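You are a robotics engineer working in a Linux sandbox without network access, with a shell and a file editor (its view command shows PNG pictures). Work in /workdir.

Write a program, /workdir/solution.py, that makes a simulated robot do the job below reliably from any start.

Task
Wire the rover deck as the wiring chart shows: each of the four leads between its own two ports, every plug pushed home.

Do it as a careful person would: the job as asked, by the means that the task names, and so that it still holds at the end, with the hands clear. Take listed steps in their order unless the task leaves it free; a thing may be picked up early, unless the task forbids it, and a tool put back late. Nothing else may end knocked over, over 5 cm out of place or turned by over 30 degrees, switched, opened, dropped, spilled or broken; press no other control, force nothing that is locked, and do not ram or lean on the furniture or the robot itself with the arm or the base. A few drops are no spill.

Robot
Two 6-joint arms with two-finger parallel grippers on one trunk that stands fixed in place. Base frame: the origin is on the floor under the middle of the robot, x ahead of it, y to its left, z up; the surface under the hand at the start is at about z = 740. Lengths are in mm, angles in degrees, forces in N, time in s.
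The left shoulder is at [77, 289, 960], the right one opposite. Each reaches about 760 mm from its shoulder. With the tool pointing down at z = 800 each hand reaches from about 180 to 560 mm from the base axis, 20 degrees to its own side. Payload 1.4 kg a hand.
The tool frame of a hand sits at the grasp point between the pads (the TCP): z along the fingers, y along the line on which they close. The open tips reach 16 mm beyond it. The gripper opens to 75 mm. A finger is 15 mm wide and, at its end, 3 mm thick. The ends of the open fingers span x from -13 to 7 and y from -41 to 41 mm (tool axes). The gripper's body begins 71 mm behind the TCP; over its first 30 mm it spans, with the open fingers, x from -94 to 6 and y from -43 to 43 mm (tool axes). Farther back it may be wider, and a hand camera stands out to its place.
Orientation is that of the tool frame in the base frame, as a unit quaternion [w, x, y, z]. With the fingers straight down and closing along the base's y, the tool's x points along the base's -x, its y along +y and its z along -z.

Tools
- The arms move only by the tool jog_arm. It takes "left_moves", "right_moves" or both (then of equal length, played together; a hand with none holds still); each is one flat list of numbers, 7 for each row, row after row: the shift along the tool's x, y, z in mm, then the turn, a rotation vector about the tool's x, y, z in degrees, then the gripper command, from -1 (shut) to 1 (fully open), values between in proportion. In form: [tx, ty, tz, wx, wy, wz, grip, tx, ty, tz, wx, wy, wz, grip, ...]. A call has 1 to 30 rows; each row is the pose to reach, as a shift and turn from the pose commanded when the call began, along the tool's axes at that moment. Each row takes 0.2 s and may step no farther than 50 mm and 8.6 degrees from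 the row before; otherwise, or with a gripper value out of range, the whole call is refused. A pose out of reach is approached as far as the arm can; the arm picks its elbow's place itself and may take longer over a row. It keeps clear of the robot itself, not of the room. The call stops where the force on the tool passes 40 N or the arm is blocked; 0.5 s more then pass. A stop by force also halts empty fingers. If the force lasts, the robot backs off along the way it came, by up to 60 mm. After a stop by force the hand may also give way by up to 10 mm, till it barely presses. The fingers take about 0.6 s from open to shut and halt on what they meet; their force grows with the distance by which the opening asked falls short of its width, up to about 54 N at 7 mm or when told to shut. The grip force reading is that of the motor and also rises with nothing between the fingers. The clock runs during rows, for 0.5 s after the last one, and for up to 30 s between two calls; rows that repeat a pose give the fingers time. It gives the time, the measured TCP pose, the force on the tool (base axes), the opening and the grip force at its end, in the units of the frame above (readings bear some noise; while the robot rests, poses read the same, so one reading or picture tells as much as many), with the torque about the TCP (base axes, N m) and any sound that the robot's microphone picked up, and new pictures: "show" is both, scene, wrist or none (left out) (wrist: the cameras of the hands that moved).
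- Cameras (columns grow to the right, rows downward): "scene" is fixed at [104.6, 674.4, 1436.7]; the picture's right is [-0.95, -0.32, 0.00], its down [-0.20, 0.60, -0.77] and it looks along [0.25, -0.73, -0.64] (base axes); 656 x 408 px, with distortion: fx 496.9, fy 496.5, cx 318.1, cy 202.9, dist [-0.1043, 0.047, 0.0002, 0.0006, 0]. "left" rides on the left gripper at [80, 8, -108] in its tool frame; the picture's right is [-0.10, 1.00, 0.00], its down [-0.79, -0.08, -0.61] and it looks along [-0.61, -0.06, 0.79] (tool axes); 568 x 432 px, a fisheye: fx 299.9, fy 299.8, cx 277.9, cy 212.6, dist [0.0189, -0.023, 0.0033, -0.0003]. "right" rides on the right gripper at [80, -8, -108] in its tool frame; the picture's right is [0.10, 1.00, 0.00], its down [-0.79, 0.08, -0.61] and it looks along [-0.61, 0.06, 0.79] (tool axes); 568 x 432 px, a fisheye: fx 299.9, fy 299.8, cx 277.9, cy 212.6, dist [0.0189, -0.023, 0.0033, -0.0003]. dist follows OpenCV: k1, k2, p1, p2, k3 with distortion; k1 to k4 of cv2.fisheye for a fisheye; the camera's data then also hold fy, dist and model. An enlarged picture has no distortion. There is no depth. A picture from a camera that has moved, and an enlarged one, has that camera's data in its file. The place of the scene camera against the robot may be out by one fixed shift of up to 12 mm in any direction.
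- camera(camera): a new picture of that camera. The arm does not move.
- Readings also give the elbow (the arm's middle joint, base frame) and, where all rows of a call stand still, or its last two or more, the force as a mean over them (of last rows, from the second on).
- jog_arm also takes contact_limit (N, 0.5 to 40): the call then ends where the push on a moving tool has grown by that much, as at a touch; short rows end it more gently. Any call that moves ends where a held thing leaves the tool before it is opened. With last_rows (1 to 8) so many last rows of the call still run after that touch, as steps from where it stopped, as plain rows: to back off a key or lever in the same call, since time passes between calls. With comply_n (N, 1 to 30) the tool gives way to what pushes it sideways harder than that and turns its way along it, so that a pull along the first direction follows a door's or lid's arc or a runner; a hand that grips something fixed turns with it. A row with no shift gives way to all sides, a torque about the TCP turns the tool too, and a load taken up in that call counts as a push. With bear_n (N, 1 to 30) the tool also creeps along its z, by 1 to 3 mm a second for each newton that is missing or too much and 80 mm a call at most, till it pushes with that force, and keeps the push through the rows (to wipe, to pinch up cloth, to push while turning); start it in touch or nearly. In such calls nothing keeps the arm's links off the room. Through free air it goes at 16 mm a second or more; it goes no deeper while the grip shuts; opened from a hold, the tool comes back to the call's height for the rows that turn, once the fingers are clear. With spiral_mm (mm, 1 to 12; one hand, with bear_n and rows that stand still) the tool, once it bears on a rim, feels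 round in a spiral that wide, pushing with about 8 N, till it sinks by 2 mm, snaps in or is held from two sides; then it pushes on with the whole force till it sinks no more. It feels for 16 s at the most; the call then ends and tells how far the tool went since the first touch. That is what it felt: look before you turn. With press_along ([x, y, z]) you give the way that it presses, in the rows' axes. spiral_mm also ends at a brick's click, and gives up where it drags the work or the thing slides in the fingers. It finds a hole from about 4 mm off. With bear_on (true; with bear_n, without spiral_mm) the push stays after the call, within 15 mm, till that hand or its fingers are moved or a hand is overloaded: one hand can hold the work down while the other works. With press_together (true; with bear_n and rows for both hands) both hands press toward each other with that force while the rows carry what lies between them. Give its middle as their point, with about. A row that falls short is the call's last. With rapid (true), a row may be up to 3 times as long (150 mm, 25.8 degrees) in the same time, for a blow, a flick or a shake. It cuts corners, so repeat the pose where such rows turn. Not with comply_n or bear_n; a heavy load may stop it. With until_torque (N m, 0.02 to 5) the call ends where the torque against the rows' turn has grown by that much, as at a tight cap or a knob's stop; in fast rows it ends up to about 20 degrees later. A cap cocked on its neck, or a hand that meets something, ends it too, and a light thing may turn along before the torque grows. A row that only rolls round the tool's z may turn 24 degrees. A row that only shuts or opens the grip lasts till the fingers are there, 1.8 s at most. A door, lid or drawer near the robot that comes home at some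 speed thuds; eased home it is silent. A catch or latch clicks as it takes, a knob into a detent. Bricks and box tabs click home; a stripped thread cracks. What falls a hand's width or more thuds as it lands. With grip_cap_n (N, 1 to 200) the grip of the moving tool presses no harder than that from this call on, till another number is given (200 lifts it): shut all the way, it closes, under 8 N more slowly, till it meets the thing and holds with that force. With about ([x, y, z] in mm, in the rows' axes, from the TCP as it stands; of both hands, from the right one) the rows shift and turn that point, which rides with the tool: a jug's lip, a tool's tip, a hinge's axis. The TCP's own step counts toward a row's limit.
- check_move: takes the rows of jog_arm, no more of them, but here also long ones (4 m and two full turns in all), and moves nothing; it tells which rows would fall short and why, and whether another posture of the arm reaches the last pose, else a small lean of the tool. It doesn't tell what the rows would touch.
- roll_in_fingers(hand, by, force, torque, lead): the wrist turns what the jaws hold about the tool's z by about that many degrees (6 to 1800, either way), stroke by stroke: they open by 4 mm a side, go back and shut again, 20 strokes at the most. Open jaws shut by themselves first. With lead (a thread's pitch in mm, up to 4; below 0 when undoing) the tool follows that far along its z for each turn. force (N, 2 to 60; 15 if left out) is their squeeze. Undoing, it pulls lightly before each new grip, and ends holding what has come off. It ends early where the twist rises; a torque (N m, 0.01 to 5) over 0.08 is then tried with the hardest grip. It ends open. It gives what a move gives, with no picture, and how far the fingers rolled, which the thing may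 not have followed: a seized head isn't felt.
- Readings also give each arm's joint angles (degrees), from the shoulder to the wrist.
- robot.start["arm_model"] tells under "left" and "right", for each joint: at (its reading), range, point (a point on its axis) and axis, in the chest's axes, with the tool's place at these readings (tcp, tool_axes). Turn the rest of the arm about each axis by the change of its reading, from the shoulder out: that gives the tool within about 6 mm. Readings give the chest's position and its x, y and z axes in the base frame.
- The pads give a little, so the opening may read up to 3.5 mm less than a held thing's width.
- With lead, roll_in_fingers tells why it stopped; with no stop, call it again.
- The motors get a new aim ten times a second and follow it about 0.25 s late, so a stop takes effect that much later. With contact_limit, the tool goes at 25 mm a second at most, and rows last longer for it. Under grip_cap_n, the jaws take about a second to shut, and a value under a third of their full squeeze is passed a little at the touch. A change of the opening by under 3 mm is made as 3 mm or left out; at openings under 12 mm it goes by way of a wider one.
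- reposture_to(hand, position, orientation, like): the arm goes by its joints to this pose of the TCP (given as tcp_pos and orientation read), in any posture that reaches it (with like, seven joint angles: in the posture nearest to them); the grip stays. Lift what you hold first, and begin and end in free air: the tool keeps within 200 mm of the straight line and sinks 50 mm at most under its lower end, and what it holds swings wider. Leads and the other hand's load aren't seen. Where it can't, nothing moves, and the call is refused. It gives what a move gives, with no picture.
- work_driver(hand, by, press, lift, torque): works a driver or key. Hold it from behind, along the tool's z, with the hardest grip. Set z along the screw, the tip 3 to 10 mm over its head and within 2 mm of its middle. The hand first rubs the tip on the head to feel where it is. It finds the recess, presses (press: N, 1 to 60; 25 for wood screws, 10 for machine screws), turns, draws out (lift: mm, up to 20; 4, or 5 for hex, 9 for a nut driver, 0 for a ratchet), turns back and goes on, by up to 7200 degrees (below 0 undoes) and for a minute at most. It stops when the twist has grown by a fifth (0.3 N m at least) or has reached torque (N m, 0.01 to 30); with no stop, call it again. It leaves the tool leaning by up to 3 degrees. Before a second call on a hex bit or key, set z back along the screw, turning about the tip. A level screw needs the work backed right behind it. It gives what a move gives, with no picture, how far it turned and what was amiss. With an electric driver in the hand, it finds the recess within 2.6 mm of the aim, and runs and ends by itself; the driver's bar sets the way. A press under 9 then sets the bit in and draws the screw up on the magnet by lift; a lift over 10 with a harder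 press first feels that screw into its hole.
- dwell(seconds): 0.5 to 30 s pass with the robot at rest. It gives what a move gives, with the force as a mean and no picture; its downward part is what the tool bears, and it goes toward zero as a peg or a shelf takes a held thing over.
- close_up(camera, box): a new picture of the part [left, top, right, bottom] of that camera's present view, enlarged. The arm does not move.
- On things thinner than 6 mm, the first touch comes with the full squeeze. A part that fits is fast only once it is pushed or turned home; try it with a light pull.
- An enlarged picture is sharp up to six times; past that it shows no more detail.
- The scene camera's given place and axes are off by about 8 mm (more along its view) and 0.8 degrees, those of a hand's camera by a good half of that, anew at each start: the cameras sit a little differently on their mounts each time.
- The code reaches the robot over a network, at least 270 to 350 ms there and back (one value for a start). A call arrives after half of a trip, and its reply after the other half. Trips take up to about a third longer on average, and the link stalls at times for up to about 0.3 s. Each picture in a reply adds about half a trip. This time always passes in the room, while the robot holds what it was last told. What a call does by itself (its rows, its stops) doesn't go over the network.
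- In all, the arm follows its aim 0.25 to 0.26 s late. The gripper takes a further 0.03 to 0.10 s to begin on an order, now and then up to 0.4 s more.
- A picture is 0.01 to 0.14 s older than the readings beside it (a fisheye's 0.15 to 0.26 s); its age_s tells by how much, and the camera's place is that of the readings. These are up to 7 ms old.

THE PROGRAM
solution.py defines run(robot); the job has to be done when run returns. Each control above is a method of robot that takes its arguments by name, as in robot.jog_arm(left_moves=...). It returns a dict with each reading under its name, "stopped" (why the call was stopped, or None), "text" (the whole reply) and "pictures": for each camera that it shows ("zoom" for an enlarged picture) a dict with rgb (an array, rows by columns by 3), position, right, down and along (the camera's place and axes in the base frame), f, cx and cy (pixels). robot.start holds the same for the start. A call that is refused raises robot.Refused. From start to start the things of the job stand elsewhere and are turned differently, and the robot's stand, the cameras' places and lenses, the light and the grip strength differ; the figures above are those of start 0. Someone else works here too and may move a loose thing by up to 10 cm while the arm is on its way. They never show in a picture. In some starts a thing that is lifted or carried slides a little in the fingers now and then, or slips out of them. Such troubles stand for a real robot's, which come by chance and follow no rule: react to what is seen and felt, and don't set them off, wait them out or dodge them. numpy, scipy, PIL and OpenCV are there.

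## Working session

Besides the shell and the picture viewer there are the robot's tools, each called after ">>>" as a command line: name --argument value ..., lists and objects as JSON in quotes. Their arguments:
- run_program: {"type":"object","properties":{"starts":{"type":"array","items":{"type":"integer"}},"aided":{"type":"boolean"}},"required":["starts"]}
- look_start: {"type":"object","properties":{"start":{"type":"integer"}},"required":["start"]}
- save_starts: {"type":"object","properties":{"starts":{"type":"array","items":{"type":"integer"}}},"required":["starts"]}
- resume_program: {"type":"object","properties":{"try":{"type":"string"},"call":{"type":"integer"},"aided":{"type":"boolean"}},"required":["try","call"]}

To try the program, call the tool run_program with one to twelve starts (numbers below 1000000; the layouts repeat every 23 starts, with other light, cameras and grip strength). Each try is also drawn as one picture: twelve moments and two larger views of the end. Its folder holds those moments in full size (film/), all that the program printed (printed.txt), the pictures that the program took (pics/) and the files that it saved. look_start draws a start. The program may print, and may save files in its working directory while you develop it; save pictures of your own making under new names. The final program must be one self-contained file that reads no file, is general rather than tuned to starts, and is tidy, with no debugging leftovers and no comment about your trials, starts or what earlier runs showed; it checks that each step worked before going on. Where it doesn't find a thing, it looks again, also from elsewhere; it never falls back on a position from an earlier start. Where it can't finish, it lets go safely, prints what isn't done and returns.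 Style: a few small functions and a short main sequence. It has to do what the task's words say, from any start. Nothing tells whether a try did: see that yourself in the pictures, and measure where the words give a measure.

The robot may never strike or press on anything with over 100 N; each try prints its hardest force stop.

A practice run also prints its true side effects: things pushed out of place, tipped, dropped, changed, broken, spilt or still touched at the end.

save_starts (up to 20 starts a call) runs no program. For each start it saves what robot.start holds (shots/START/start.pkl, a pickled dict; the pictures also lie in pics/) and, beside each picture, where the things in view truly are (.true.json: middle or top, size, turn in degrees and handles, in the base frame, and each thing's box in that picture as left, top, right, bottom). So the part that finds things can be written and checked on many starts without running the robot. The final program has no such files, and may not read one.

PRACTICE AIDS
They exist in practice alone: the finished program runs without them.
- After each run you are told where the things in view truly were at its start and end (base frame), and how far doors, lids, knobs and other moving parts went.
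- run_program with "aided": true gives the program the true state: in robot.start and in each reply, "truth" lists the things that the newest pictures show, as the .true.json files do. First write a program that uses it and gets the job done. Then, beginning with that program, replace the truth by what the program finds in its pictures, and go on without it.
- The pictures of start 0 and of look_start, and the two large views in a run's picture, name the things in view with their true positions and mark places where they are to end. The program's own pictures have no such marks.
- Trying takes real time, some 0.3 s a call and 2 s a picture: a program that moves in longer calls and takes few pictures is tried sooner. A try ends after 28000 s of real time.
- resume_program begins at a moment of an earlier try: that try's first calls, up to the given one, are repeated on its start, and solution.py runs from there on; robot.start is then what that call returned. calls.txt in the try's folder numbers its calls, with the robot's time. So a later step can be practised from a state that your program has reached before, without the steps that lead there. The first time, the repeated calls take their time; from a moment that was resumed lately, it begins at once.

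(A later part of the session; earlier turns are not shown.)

>>> run_program --starts '[506,507,508,509,510,511,512,513,514,515,516,517]' --aided false

```text
start 506: the program ran to its end; ended at 691 s after 331 calls; force stops 0; side effects: none; picture: runs/054_start506/film.png
truly, at the start (base frame, mm): red deck lead middle [283.0, 155.0, 743.0]; red plug middle [250.0, 48.0, 746.0], turned 175.0 degrees; red plug middle [296.0, 44.0, 746.0], turned 175.0 degrees; blue deck lead middle [380.0, 186.0, 743.0]; blue plug middle [393.0, 76.0, 746.0], turned -161.0 degrees; blue plug middle [436.0, 90.0, 746.0], turned -161.0 degrees; green deck lead middle [422.0, -109.0, 743.0]; green plug middle [403.0, 4.0, 746.0], turned -2.0 degrees; green plug middle [449.0, 2.0, 746.0], turned -2.0 degrees; yellow deck lead middle [237.0, -233.0, 742.0]; yellow plug middle [270.0, -115.0, 747.0], turned -26.0 degrees; yellow plug middle [311.0, -135.0, 747.0], turned -26.0 degrees
truly, at the end (base frame, mm): red deck lead middle [365.0, 181.0, 759.0]; red plug middle [466.0, 100.0, 776.0], turned -90.0 degrees; red plug middle [466.0, 262.0, 776.0], turned -90.0 degrees; blue deck lead middle [364.0, 97.0, 758.0]; blue plug middle [466.0, 20.0, 776.0], turned -90.0 degrees; blue plug middle [466.0, 175.0, 776.0], turned -89.0 degrees; green deck lead middle [363.0, -95.0, 759.0]; green plug middle [468.0, -20.0, 776.0], turned -90.0 degrees; green plug middle [468.0, -172.0, 776.0], turned -90.0 degrees; yellow deck lead middle [358.0, -159.0, 758.0]; yellow plug middle [468.0, -60.0, 776.0], turned -90.0 degrees; yellow plug middle [468.0, -260.0, 776.0], turned -91.0 degrees; gps receiver middle [410.0, 520.0, 748.0], turned -90.0 degrees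; teal mailer right inner wall middle [374.0, 617.0, 741.0], turned to 0.0 degrees (shut 90.0, open 0.0); teal mailer right wall top middle [374.0, 649.0, 741.0], turned to 0.0 degrees (shut 90.0, open 0.0); teal mailer right front ear middle [291.0, 691.0, 741.0], turned to -0.0 degrees (shut 90.0, open 0.0)
truly, parts that move: teal mailer right inner wall turns from 90 (shut) to 0 (open) degrees: 0 at the start, 0 to 0 on the way, 0 at the end; teal mailer right wall top turns from 90 (shut) to 0 (open) degrees: 0 at the start, 0 to 0 on the way, 0 at the end; teal mailer right front ear turns from 90 (shut) to 0 (open) degrees: -0 at the start, -0 to -0 on the way, -0 at the end; teal mailer right outer wall turns from 90 (shut) to 0 (open) degrees: -0 at the start, -0 to -0 on the way, -0 at the end

start 507: the program ran to its end; ended at 818 s after 380 calls; force stops 1, the hardest at 40 N; side effects: none; picture: runs/054_start507/film.png
truly, at the start (base frame, mm): red deck lead middle [391.0, 102.0, 743.0]; red plug middle [366.0, 15.0, 746.0], turned 146.0 degrees; red plug middle [404.0, -11.0, 746.0], turned 146.0 degrees; blue deck lead middle [418.0, 193.0, 743.0]; blue plug middle [419.0, 81.0, 746.0], turned -168.0 degrees; blue plug middle [463.0, 91.0, 746.0], turned -168.0 degrees; green deck lead middle [439.0, -215.0, 743.0]; green plug middle [469.0, -105.0, 746.0], turned -29.0 degrees; green plug middle [511.0, -127.0, 746.0], turned -27.0 degrees; yellow deck lead middle [383.0, -204.0, 744.0]; yellow plug middle [376.0, -83.0, 747.0], turned -4.0 degrees; yellow plug middle [421.0, -86.0, 747.0], turned -9.0 degrees
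truly, at the end (base frame, mm): red deck lead middle [420.0, 113.0, 758.0]; red plug middle [516.0, 50.0, 776.0], turned -90.0 degrees; red plug middle [516.0, 212.0, 776.0], turned -90.0 degrees; blue deck lead middle [424.0, 69.0, 768.0]; blue plug middle [516.0, -30.0, 776.0], turned -91.0 degrees; blue plug middle [516.0, 125.0, 776.0], turned -90.0 degrees; green deck lead middle [417.0, -160.0, 760.0]; green plug middle [518.0, -70.0, 776.0], turned -89.0 degrees; green plug middle [518.0, -222.0, 776.0], turned -90.0 degrees; yellow deck lead middle [409.0, -202.0, 757.0]; yellow plug middle [518.0, -110.0, 776.0], turned -90.0 degrees; yellow plug middle [518.0, -310.0, 776.0], turned -91.0 degrees; gps receiver middle [460.0, 470.0, 748.0], turned -90.0 degrees; teal mailer right inner wall middle [424.0, 567.0, 741.0], turned to 0.0 degrees (shut 90.0, open 0.0); teal mailer right wall top middle [424.0, 599.0, 741.0], turned to 0.0 degrees (shut 90.0, open 0.0); teal mailer right front ear middle [341.0, 641.0, 741.0], turned to -0.0 degrees (shut 90.0, open 0.0)
truly, parts that move: teal mailer right inner wall turns from 90 (shut) to 0 (open) degrees: 0 at the start, 0 to 0 on the way, 0 at the end; teal mailer right wall top turns from 90 (shut) to 0 (open) degrees: 0 at the start, 0 to 0 on the way, 0 at the end; teal mailer right front ear turns from 90 (shut) to 0 (open) degrees: -0 at the start, -0 to -0 on the way, -0 at the end

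start 508: the program ran to its end; ended at 717 s after 335 calls; force stops 0; side effects: none; picture: runs/054_start508/film.png
truly, at the start (base frame, mm): red deck lead middle [265.0, 289.0, 743.0]; red plug middle [258.0, 177.0, 746.0], turned -172.0 degrees; red plug middle [303.0, 184.0, 746.0], turned -172.0 degrees; blue deck lead middle [459.0, 196.0, 743.0]; blue plug middle [382.0, 115.0, 746.0], turned 149.0 degrees; blue plug middle [421.0, 91.0, 746.0], turned 148.0 degrees; green deck lead middle [426.0, -199.0, 743.0]; green plug middle [369.0, -101.0, 746.0], turned 19.0 degrees; green plug middle [412.0, -86.0, 746.0], turned 19.0 degrees; yellow deck lead middle [281.0, -132.0, 743.0]; yellow plug middle [279.0, -9.0, 747.0], turned -10.0 degrees; yellow plug middle [324.0, -17.0, 747.0], turned -10.0 degrees
truly, at the end (base frame, mm): red deck lead middle [365.0, 230.0, 759.0]; red plug middle [466.0, 150.0, 776.0], turned -89.0 degrees; red plug middle [466.0, 312.0, 776.0], turned -89.0 degrees; blue deck lead middle [438.0, 175.0, 754.0]; blue plug middle [466.0, 70.0, 776.0], turned -90.0 degrees; blue plug middle [466.0, 225.0, 776.0], turned -90.0 degrees; green deck lead middle [364.0, -50.0, 758.0]; green plug middle [468.0, 30.0, 776.0], turned -90.0 degrees; green plug middle [468.0, -122.0, 776.0], turned -90.0 degrees; yellow deck lead middle [358.0, -110.0, 758.0]; yellow plug middle [468.0, -10.0, 776.0], turned -90.0 degrees; yellow plug middle [468.0, -210.0, 776.0], turned -90.0 degrees; gps receiver middle [410.0, 570.0, 748.0], turned -90.0 degrees; teal mailer right inner wall middle [374.0, 667.0, 741.0], turned to 0.0 degrees (shut 90.0, open 0.0); teal mailer right wall top middle [374.0, 699.0, 741.0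], turned to 0.0 degrees (shut 90.0, open 0.0)
truly, parts that move: teal mailer right inner wall turns from 90 (shut) to 0 (open) degrees: 0 at the start, 0 to 0 on the way, 0 at the end; teal mailer right wall top turns from 90 (shut) to 0 (open) degrees: 0 at the start, 0 to 0 on the way, 0 at the end; teal mailer right outer wall turns from 90 (shut) to 0 (open) degrees: -0 at the start, -0 to -0 on the way, -0 at the end; teal mailer right front ear turns from 90 (shut) to 0 (open) degrees: -0 at the start, -0 to -0 on the way, -0 at the end

start 509: the program ran to its end; ended at 711 s after 333 calls; force stops 0; side effects: none; picture: runs/054_start509/film.png
truly, at the start (base frame, mm): red deck lead middle [305.0, 217.0, 743.0]; red plug middle [254.0, 118.0, 746.0], turned 165.0 degrees; red plug middle [298.0, 106.0, 746.0], turned 165.0 degrees; blue deck lead middle [399.0, 209.0, 743.0]; blue plug middle [367.0, 102.0, 746.0], turned 175.0 degrees; blue plug middle [413.0, 99.0, 746.0], turned 175.0 degrees; green deck lead middle [456.0, -168.0, 743.0]; green plug middle [403.0, -67.0, 746.0], turned 16.0 degrees; green plug middle [447.0, -55.0, 746.0], turned 16.0 degrees; yellow deck lead middle [247.0, -140.0, 743.0]; yellow plug middle [282.0, -22.0, 747.0], turned -28.0 degrees; yellow plug middle [323.0, -44.0, 747.0], turned -28.0 degrees
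truly, at the end (base frame, mm): red deck lead middle [365.0, 230.0, 759.0]; red plug middle [466.0, 150.0, 776.0], turned -89.0 degrees; red plug middle [466.0, 312.0, 776.0], turned -89.0 degrees; blue deck lead middle [364.0, 147.0, 758.0]; blue plug middle [466.0, 70.0, 776.0], turned -91.0 degrees; blue plug middle [466.0, 225.0, 776.0], turned -90.0 degrees; green deck lead middle [363.0, -46.0, 758.0]; green plug middle [468.0, 30.0, 776.0], turned -90.0 degrees; green plug middle [468.0, -122.0, 776.0], turned -90.0 degrees; yellow deck lead middle [358.0, -110.0, 758.0]; yellow plug middle [468.0, -10.0, 775.0], turned -90.0 degrees; yellow plug middle [468.0, -210.0, 776.0], turned -91.0 degrees; gps receiver middle [410.0, 570.0, 748.0], turned -90.0 degrees; teal mailer right inner wall middle [373.0, 667.0, 741.0], turned to 0.0 degrees (shut 90.0, open 0.0); teal mailer right wall top middle [373.0, 699.0, 741.0], turned to 0.0 degrees (shut 90.0, open 0.0)
truly, parts that move: teal mailer right inner wall turns from 90 (shut) to 0 (open) degrees: 0 at the start, 0 to 0 on the way, 0 at the end; teal mailer right wall top turns from 90 (shut) to 0 (open) degrees: 0 at the start, 0 to 0 on the way, 0 at the end

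start 510: the program ran to its end; ended at 815 s after 393 calls; force stops 0; side effects: none; picture: runs/054_start510/film.png
truly, at the start (base frame, mm): red deck lead middle [322.0, 87.0, 743.0]; red plug middle [282.0, -16.0, 746.0], turned 171.0 degrees; red plug middle [327.0, -24.0, 746.0], turned 171.0 degrees; blue deck lead middle [369.0, 180.0, 743.0]; blue plug middle [384.0, 70.0, 746.0], turned -162.0 degrees; blue plug middle [427.0, 85.0, 746.0], turned -159.0 degrees; green deck lead middle [456.0, -276.0, 743.0]; green plug middle [383.0, -188.0, 746.0], turned 28.0 degrees; green plug middle [423.0, -167.0, 746.0], turned 28.0 degrees; yellow deck lead middle [316.0, -301.0, 743.0]; yellow plug middle [259.0, -192.0, 747.0], turned 17.0 degrees; yellow plug middle [303.0, -179.0, 747.0], turned 17.0 degrees; gps receiver middle [410.0, 470.0, 748.0], turned -90.0 degrees
truly, at the end (base frame, mm): red deck lead middle [365.0, 130.0, 759.0]; red plug middle [466.0, 50.0, 776.0], turned -89.0 degrees; red plug middle [466.0, 212.0, 776.0], turned -89.0 degrees; blue deck lead middle [364.0, 49.0, 758.0]; blue plug middle [466.0, -30.0, 776.0], turned -90.0 degrees; blue plug middle [466.0, 125.0, 776.0], turned -90.0 degrees; green deck lead middle [378.0, -144.0, 759.0]; green plug middle [469.0, -222.0, 776.0], turned -90.0 degrees; green plug middle [468.0, -70.0, 776.0], turned -90.0 degrees; yellow deck lead middle [358.0, -210.0, 758.0]; yellow plug middle [468.0, -110.0, 776.0], turned -90.0 degrees; yellow plug middle [468.0, -310.0, 776.0], turned -91.0 degrees; gps receiver middle [410.0, 470.0, 748.0], turned -90.0 degrees; teal mailer right inner wall middle [373.0, 567.0, 741.0], turned to 0.0 degrees (shut 90.0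, open 0.0); teal mailer right wall top middle [373.0, 599.0, 741.0], turned to 0.0 degrees (shut 90.0, open 0.0); teal mailer right front ear middle [291.0, 641.0, 741.0], turned to -0.0 degrees (shut 90.0, open 0.0)
truly, parts that move: teal mailer right inner wall turns from 90 (shut) to 0 (open) degrees: 0 at the start, 0 to 0 on the way, 0 at the end; teal mailer right wall top turns from 90 (shut) to 0 (open) degrees: 0 at the start, 0 to 0 on the way, 0 at the end; teal mailer right front ear turns from 90 (shut) to 0 (open) degrees: -0 at the start, -0 to -0 on the way, -0 at the end; teal mailer right outer wall turns from 90 (shut) to 0 (open) degrees: -0 at the start, -0 to -0 on the way, -0 at the end
Trying again: the green plug sits badly in the fingers

start 511: the program ran to its end; ended at 851 s after 406 calls; force stops 0; side effects: none; picture: runs/054_start511/film.png
truly, at the start (base frame, mm): red deck lead middle [425.0, 376.0, 743.0]; red plug middle [400.0, 268.0, 746.0], turned 179.0 degrees; red plug middle [446.0, 267.0, 746.0], turned 179.0 degrees; blue deck lead middle [474.0, 252.0, 744.0]; blue plug middle [459.0, 143.0, 746.0], turned -179.0 degrees; blue plug middle [505.0, 145.0, 746.0], turned -179.0 degrees; green deck lead middle [393.0, -33.0, 743.0]; green plug middle [406.0, 78.0, 746.0], turned -18.0 degrees; green plug middle [450.0, 68.0, 746.0], turned -18.0 degrees; yellow deck lead middle [269.0, -55.0, 740.0]; yellow plug middle [312.0, 72.0, 747.0], turned -21.0 degrees; yellow plug middle [347.0, 24.0, 747.0], turned -25.0 degrees
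truly, at the end (base frame, mm): red deck lead middle [417.0, 269.0, 759.0]; red plug middle [516.0, 200.0, 776.0], turned -91.0 degrees; red plug middle [516.0, 361.0, 776.0], turned -88.0 degrees; blue deck lead middle [422.0, 226.0, 759.0]; blue plug middle [516.0, 120.0, 776.0], turned -91.0 degrees; blue plug middle [516.0, 275.0, 776.0], turned -92.0 degrees; green deck lead middle [414.0, 4.0, 759.0]; green plug middle [518.0, 80.0, 776.0], turned -90.0 degrees; green plug middle [518.0, -72.0, 776.0], turned -90.0 degrees; yellow deck lead middle [408.0, -60.0, 758.0]; yellow plug middle [518.0, 40.0, 776.0], turned -90.0 degrees; yellow plug middle [518.0, -160.0, 776.0], turned -90.0 degrees; gps receiver middle [460.0, 620.0, 748.0], turned -90.0 degrees
truly, parts that move: teal mailer right inner wall turns from 90 (shut) to 0 (open) degrees: 0 at the start, 0 to 0 on the way, 0 at the end; teal mailer right wall top turns from 90 (shut) to 0 (open) degrees: 0 at the start, 0 to 0 on the way, 0 at the end

start 512: the program ran to its end; ended at 783 s after 354 calls; force stops 0; side effects: none; picture: runs/054_start512/film.png
truly, at the start (base frame, mm): red deck lead middle [325.0, 300.0, 743.0]; red plug middle [281.0, 198.0, 746.0], turned 168.0 degrees; red plug middle [326.0, 188.0, 746.0], turned 168.0 degrees; blue deck lead middle [469.0, 257.0, 743.0]; blue plug middle [393.0, 175.0, 746.0], turned 149.0 degrees; blue plug middle [433.0, 152.0, 746.0], turned 149.0 degrees; green deck lead middle [472.0, -22.0, 743.0]; green plug middle [395.0, 61.0, 746.0], turned 31.0 degrees; green plug middle [434.0, 85.0, 746.0], turned 31.0 degrees; yellow deck lead middle [312.0, -60.0, 743.0]; yellow plug middle [280.0, 59.0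, 747.0], turned 4.0 degrees; yellow plug middle [326.0, 62.0, 747.0], turned 4.0 degrees; wiring chart middle [704.0, 100.0, 873.0], turned -91.0 degrees
truly, at the end (base frame, mm): red deck lead middle [365.0, 280.0, 759.0]; red plug middle [466.0, 200.0, 776.0], turned -89.0 degrees; red plug middle [466.0, 362.0, 776.0], turned -89.0 degrees; blue deck lead middle [438.0, 225.0, 754.0]; blue plug middle [466.0, 120.0, 776.0], turned -90.0 degrees; blue plug middle [466.0, 275.0, 777.0], turned -90.0 degrees; green deck lead middle [440.0, -19.0, 752.0]; green plug middle [468.0, 80.0, 776.0], turned -90.0 degrees; green plug middle [468.0, -72.0, 776.0], turned -90.0 degrees; yellow deck lead middle [358.0, -60.0, 757.0]; yellow plug middle [468.0, 40.0, 776.0], turned -90.0 degrees; yellow plug middle [468.0, -160.0, 776.0], turned -90.0 degrees; gps receiver middle [410.0, 620.0, 748.0], turned -90.0 degrees; teal mailer right inner wall middle [374.0, 717.0, 741.0], turned to 0.0 degrees (shut 90.0, open 0.0)
truly, parts that move: teal mailer right inner wall turns from 90 (shut) to 0 (open) degrees: 0 at the start, 0 to 0 on the way, 0 at the end; teal mailer right wall top turns from 90 (shut) to 0 (open) degrees: 0 at the start, 0 to 0 on the way, 0 at the end

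start 513: the program ran to its end; ended at 750 s after 356 calls; force stops 0; side effects: none; picture: runs/054_start513/film.png
truly, at the start (base frame, mm): red deck lead middle [238.0, 107.0, 742.0]; red plug middle [275.0, 2.0, 746.0], turned -148.0 degrees; red plug middle [314.0, 26.0, 746.0], turned -148.0 degrees; blue deck lead middle [390.0, 118.0, 743.0]; blue plug middle [408.0, 8.0, 746.0], turned -159.0 degrees; blue plug middle [451.0, 25.0, 746.0], turned -159.0 degrees; green deck lead middle [402.0, -199.0, 744.0]; green plug middle [413.0, -85.0, 746.0], turned -19.0 degrees; green plug middle [459.0, -99.0, 746.0], turned -17.0 degrees; yellow deck lead middle [358.0, -169.0, 743.0]; yellow plug middle [291.0, -69.0, 747.0], turned 20.0 degrees; yellow plug middle [331.0, -47.0, 747.0], turned 20.0 degrees
truly, at the end (base frame, mm): red deck lead middle [365.0, 131.0, 759.0]; red plug middle [466.0, 50.0, 776.0], turned -89.0 degrees; red plug middle [466.0, 212.0, 776.0], turned -90.0 degrees; blue deck lead middle [364.0, 47.0, 758.0]; blue plug middle [466.0, -30.0, 776.0], turned -90.0 degrees; blue plug middle [466.0, 125.0, 776.0], turned -90.0 degrees; green deck lead middle [363.0, -146.0, 759.0]; green plug middle [468.0, -70.0, 776.0], turned -90.0 degrees; green plug middle [468.0, -222.0, 776.0], turned -90.0 degrees; yellow deck lead middle [358.0, -209.0, 758.0]; yellow plug middle [468.0, -110.0, 776.0], turned -91.0 degrees; yellow plug middle [468.0, -310.0, 776.0], turned -91.0 degrees; gps receiver middle [410.0, 470.0, 748.0], turned -90.0 degrees; teal mailer right inner wall middle [374.0, 567.0, 741.0], turned to 0.0 degrees (shut 90.0, open 0.0); teal mailer right wall top middle [374.0, 599.0, 741.0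], turned to 0.0 degrees (shut 90.0, open 0.0); teal mailer right front ear middle [291.0, 641.0, 741.0], turned to -0.0 degrees (shut 90.0, open 0.0)
truly, parts that move: teal mailer right inner wall turns from 90 (shut) to 0 (open) degrees: 0 at the start, 0 to 0 on the way, 0 at the end; teal mailer right wall top turns from 90 (shut) to 0 (open) degrees: 0 at the start, 0 to 0 on the way, 0 at the end; teal mailer right front ear turns from 90 (shut) to 0 (open) degrees: -0 at the start, -0 to -0 on the way, -0 at the end

start 514: the program ran to its end; ended at 687 s after 320 calls; force stops 0; side effects: none; picture: runs/054_start514/film.png
truly, at the start (base frame, mm): red deck lead middle [273.0, 211.0, 743.0]; red plug middle [278.0, 99.0, 746.0], turned -166.0 degrees; red plug middle [322.0, 111.0, 746.0], turned -166.0 degrees; blue deck lead middle [437.0, 126.0, 743.0]; blue plug middle [367.0, 40.0, 746.0], turned 153.0 degrees; blue plug middle [408.0, 19.0, 746.0], turned 153.0 degrees; green deck lead middle [438.0, -325.0, 743.0]; green plug middle [391.0, -221.0, 746.0], turned 13.0 degrees; green plug middle [436.0, -211.0, 746.0], turned 13.0 degrees; yellow deck lead middle [348.0, -153.0, 743.0]; yellow plug middle [293.0, -51.0, 747.0], turned 30.0 degrees; yellow plug middle [333.0, -28.0, 747.0], turned 30.0 degrees; gps receiver middle [410.0, 470.0, 748.0], turned -90.0 degrees; teal mailer right inner wall middle [373.0, 567.0, 741.0], turned to 0.0 degrees (shut 90.0, open 0.0); teal mailer right wall top middle [373.0, 599.0, 741.0], turned to 0.0 degrees (shut 90.0, open 0.0); teal mailer right front ear middle [291.0, 641.0, 741.0], turned to -0.0 degrees (shut 90.0, open 0.0)
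truly, at the end (base frame, mm): red deck lead middle [365.0, 132.0, 759.0]; red plug middle [466.0, 50.0, 776.0], turned -91.0 degrees; red plug middle [466.0, 212.0, 776.0], turned -90.0 degrees; blue deck lead middle [364.0, 47.0, 758.0]; blue plug middle [466.0, -30.0, 776.0], turned -90.0 degrees; blue plug middle [466.0, 125.0, 776.0], turned -89.0 degrees; green deck lead middle [365.0, -150.0, 757.0]; green plug middle [468.0, -70.0, 776.0], turned -90.0 degrees; green plug middle [468.0, -222.0, 776.0], turned -90.0 degrees; yellow deck lead middle [359.0, -202.0, 758.0]; yellow plug middle [468.0, -110.0, 776.0], turned -90.0 degrees; yellow plug middle [468.0, -310.0, 776.0], turned -91.0 degrees; gps receiver middle [410.0, 470.0, 748.0], turned -90.0 degrees; teal mailer right inner wall middle [373.0, 567.0, 741.0], turned to 0.0 degrees (shut 90.0, open 0.0); teal mailer right wall top middle [373.0, 599.0, 741.0], turned to 0.0 degrees (shut 90.0, open 0.0); teal mailer right front ear middle [291.0, 641.0, 741.0], turned to -0.0 degrees (shut 90.0, open 0.0)
truly, parts that move: teal mailer right inner wall turns from 90 (shut) to 0 (open) degrees: 0 at the start, 0 to 0 on the way, 0 at the end; teal mailer right wall top turns from 90 (shut) to 0 (open) degrees: 0 at the start, 0 to 0 on the way, 0 at the end; teal mailer right front ear turns from 90 (shut) to 0 (open) degrees: -0 at the start, -0 to -0 on the way, -0 at the end; teal mailer right outer wall turns from 90 (shut) to 0 (open) degrees: -0 at the start, -0 to -0 on the way, -0 at the end

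start 515: the program ran to its end; ended at 854 s after 396 calls; force stops 0; side effects: none; picture: runs/054_start515/film.png
truly, at the start (base frame, mm): red deck lead middle [325.0, 275.0, 743.0]; red plug middle [265.0, 180.0, 746.0], turned 160.0 degrees; red plug middle [308.0, 164.0, 746.0], turned 160.0 degrees; blue deck lead middle [411.0, 345.0, 743.0]; blue plug middle [401.0, 234.0, 746.0], turned -173.0 degrees; blue plug middle [447.0, 239.0, 746.0], turned -173.0 degrees; green deck lead middle [476.0, -2.0, 743.0]; green plug middle [394.0, 77.0, 746.0], turned 34.0 degrees; green plug middle [432.0, 103.0, 746.0], turned 34.0 degrees; yellow deck lead middle [253.0, -135.0, 743.0]; yellow plug middle [290.0, -18.0, 747.0], turned -28.0 degrees; yellow plug middle [330.0, -40.0, 747.0], turned -28.0 degrees
truly, at the end (base frame, mm): red deck lead middle [365.0, 281.0, 759.0]; red plug middle [466.0, 200.0, 776.0], turned -90.0 degrees; red plug middle [466.0, 362.0, 776.0], turned -89.0 degrees; blue deck lead middle [364.0, 200.0, 758.0]; blue plug middle [466.0, 120.0, 776.0], turned -89.0 degrees; blue plug middle [466.0, 275.0, 776.0], turned -89.0 degrees; green deck lead middle [383.0, 6.0, 757.0]; green plug middle [468.0, -72.0, 776.0], turned -91.0 degrees; green plug middle [468.0, 80.0, 776.0], turned -90.0 degrees; yellow deck lead middle [358.0, -60.0, 757.0]; yellow plug middle [468.0, 40.0, 775.0], turned -90.0 degrees; yellow plug middle [468.0, -160.0, 776.0], turned -90.0 degrees; gps receiver middle [410.0, 620.0, 748.0], turned -90.0 degrees; teal mailer right inner wall middle [373.0, 717.0, 741.0], turned to 0.0 degrees (shut 90.0, open 0.0)
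truly, parts that move: teal mailer right inner wall turns from 90 (shut) to 0 (open) degrees: 0 at the start, 0 to 0 on the way, 0 at the end; teal mailer right wall top turns from 90 (shut) to 0 (open) degrees: 0 at the start, 0 to 0 on the way, 0 at the end
Trying again: the green plug sits badly in the fingers

start 516: the program ran to its end; ended at 705 s after 322 calls; force stops 0; side effects: none; picture: runs/054_start516/film.png
truly, at the start (base frame, mm): red deck lead middle [359.0, 195.0, 743.0]; red plug middle [306.0, 97.0, 746.0], turned 163.0 degrees; red plug middle [350.0, 84.0, 746.0], turned 163.0 degrees; blue deck lead middle [440.0, 148.0, 743.0]; blue plug middle [438.0, 37.0, 746.0], turned -169.0 degrees; blue plug middle [483.0, 46.0, 746.0], turned -169.0 degrees; green deck lead middle [440.0, -289.0, 743.0]; green plug middle [455.0, -174.0, 746.0], turned -18.0 degrees; green plug middle [498.0, -192.0, 746.0], turned -22.0 degrees; yellow deck lead middle [400.0, -189.0, 743.0]; yellow plug middle [414.0, -68.0, 747.0], turned -15.0 degrees; yellow plug middle [458.0, -81.0, 747.0], turned -18.0 degrees; gps receiver middle [460.0, 470.0, 748.0], turned -90.0 degrees; teal mailer right inner wall middle [424.0, 567.0, 741.0], turned to 0.0 degrees (shut 90.0, open 0.0); teal mailer right front ear middle [341.0, 641.0, 741.0], turned to -0.0 degrees (shut 90.0, open 0.0); teal mailer right wall top middle [424.0, 599.0, 741.0], turned to 0.0 degrees (shut 90.0, open 0.0)
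truly, at the end (base frame, mm): red deck lead middle [415.0, 131.0, 759.0]; red plug middle [516.0, 50.0, 776.0], turned -90.0 degrees; red plug middle [516.0, 212.0, 776.0], turned -90.0 degrees; blue deck lead middle [414.0, 48.0, 758.0]; blue plug middle [516.0, -30.0, 776.0], turned -91.0 degrees; blue plug middle [516.0, 125.0, 776.0], turned -90.0 degrees; green deck lead middle [418.0, -159.0, 758.0]; green plug middle [518.0, -70.0, 776.0], turned -90.0 degrees; green plug middle [518.0, -222.0, 776.0], turned -90.0 degrees; yellow deck lead middle [408.0, -202.0, 758.0]; yellow plug middle [518.0, -110.0, 776.0], turned -90.0 degrees; yellow plug middle [518.0, -310.0, 776.0], turned -90.0 degrees; gps receiver middle [460.0, 470.0, 748.0], turned -90.0 degrees; teal mailer right inner wall middle [424.0, 567.0, 741.0], turned to 0.0 degrees (shut 90.0, open 0.0); teal mailer right wall top middle [424.0, 599.0, 741.0], turned to 0.0 degrees (shut 90.0, open 0.0); teal mailer right front ear middle [341.0, 641.0, 741.0], turned to -0.0 degrees (shut 90.0, open 0.0)
truly, parts that move: teal mailer right inner wall turns from 90 (shut) to 0 (open) degrees: 0 at the start, 0 to 0 on the way, 0 at the end; teal mailer right front ear turns from 90 (shut) to 0 (open) degrees: -0 at the start, -0 to -0 on the way, -0 at the end; teal mailer right wall top turns from 90 (shut) to 0 (open) degrees: 0 at the start, 0 to 0 on the way, 0 at the end

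start 517: the program ran to its end; ended at 850 s after 394 calls; force stops 0; side effects: none; picture: runs/054_start517/film.png
truly, at the start (base frame, mm): red deck lead middle [332.0, 112.0, 744.0]; red plug middle [299.0, 4.0, 746.0], turned 173.0 degrees; red plug middle [344.0, 3.0, 746.0], turned 173.0 degrees; blue deck lead middle [369.0, 181.0, 744.0]; blue plug middle [407.0, 79.0, 746.0], turned -144.0 degrees; blue plug middle [450.0, 100.0, 746.0], turned -147.0 degrees; green deck lead middle [482.0, -285.0, 743.0]; green plug middle [409.0, -197.0, 746.0], turned 28.0 degrees; green plug middle [449.0, -176.0, 746.0], turned 28.0 degrees; yellow deck lead middle [245.0, -223.0, 743.0]; yellow plug middle [283.0, -106.0, 747.0], turned -29.0 degrees; yellow plug middle [324.0, -128.0, 747.0], turned -29.0 degrees; wiring chart middle [714.0, -55.0, 873.0], turned -93.0 degrees
truly, at the end (base frame, mm): red deck lead middle [389.0, 111.0, 765.0]; red plug middle [466.0, 50.0, 776.0], turned 91.0 degrees; red plug middle [466.0, 211.0, 776.0], turned -88.0 degrees; blue deck lead middle [380.0, 78.0, 755.0]; blue plug middle [466.0, -29.0, 776.0], turned -92.0 degrees; blue plug middle [466.0, 125.0, 776.0], turned -91.0 degrees; green deck lead middle [364.0, -144.0, 758.0]; green plug middle [468.0, -70.0, 776.0], turned -91.0 degrees; green plug middle [468.0, -222.0, 776.0], turned -90.0 degrees; yellow deck lead middle [358.0, -209.0, 758.0]; yellow plug middle [468.0, -110.0, 776.0], turned -91.0 degrees; yellow plug middle [468.0, -309.0, 776.0], turned -92.0 degrees; gps receiver middle [410.0, 470.0, 748.0], turned -90.0 degrees; teal mailer right inner wall middle [374.0, 567.0, 741.0], turned to 0.0 degrees (shut 90.0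, open 0.0); teal mailer right wall top middle [374.0, 599.0, 741.0], turned to 0.0 degrees (shut 90.0, open 0.0); teal mailer right front ear middle [291.0, 641.0, 741.0], turned to -0.0 degrees (shut 90.0, open 0.0)
truly, parts that move: teal mailer right inner wall turns from 90 (shut) to 0 (open) degrees: 0 at the start, 0 to 0 on the way, 0 at the end; teal mailer right wall top turns from 90 (shut) to 0 (open) degrees: 0 at the start, 0 to 0 on the way, 0 at the end; teal mailer right front ear turns from 90 (shut) to 0 (open) degrees: -0 at the start, -0 to -0 on the way, -0 at the end
Trying again: the blue plug has slipped
```

```bash
cd /workdir && md5sum solution.py final_054.py runs/054_start517/solution.py
```

```text
784716f8e4e20d580dcadfa9f63fd9d6  solution.py
784716f8e4e20d580dcadfa9f63fd9d6  final_054.py
784716f8e4e20d580dcadfa9f63fd9d6  runs/054_start517/solution.py
```

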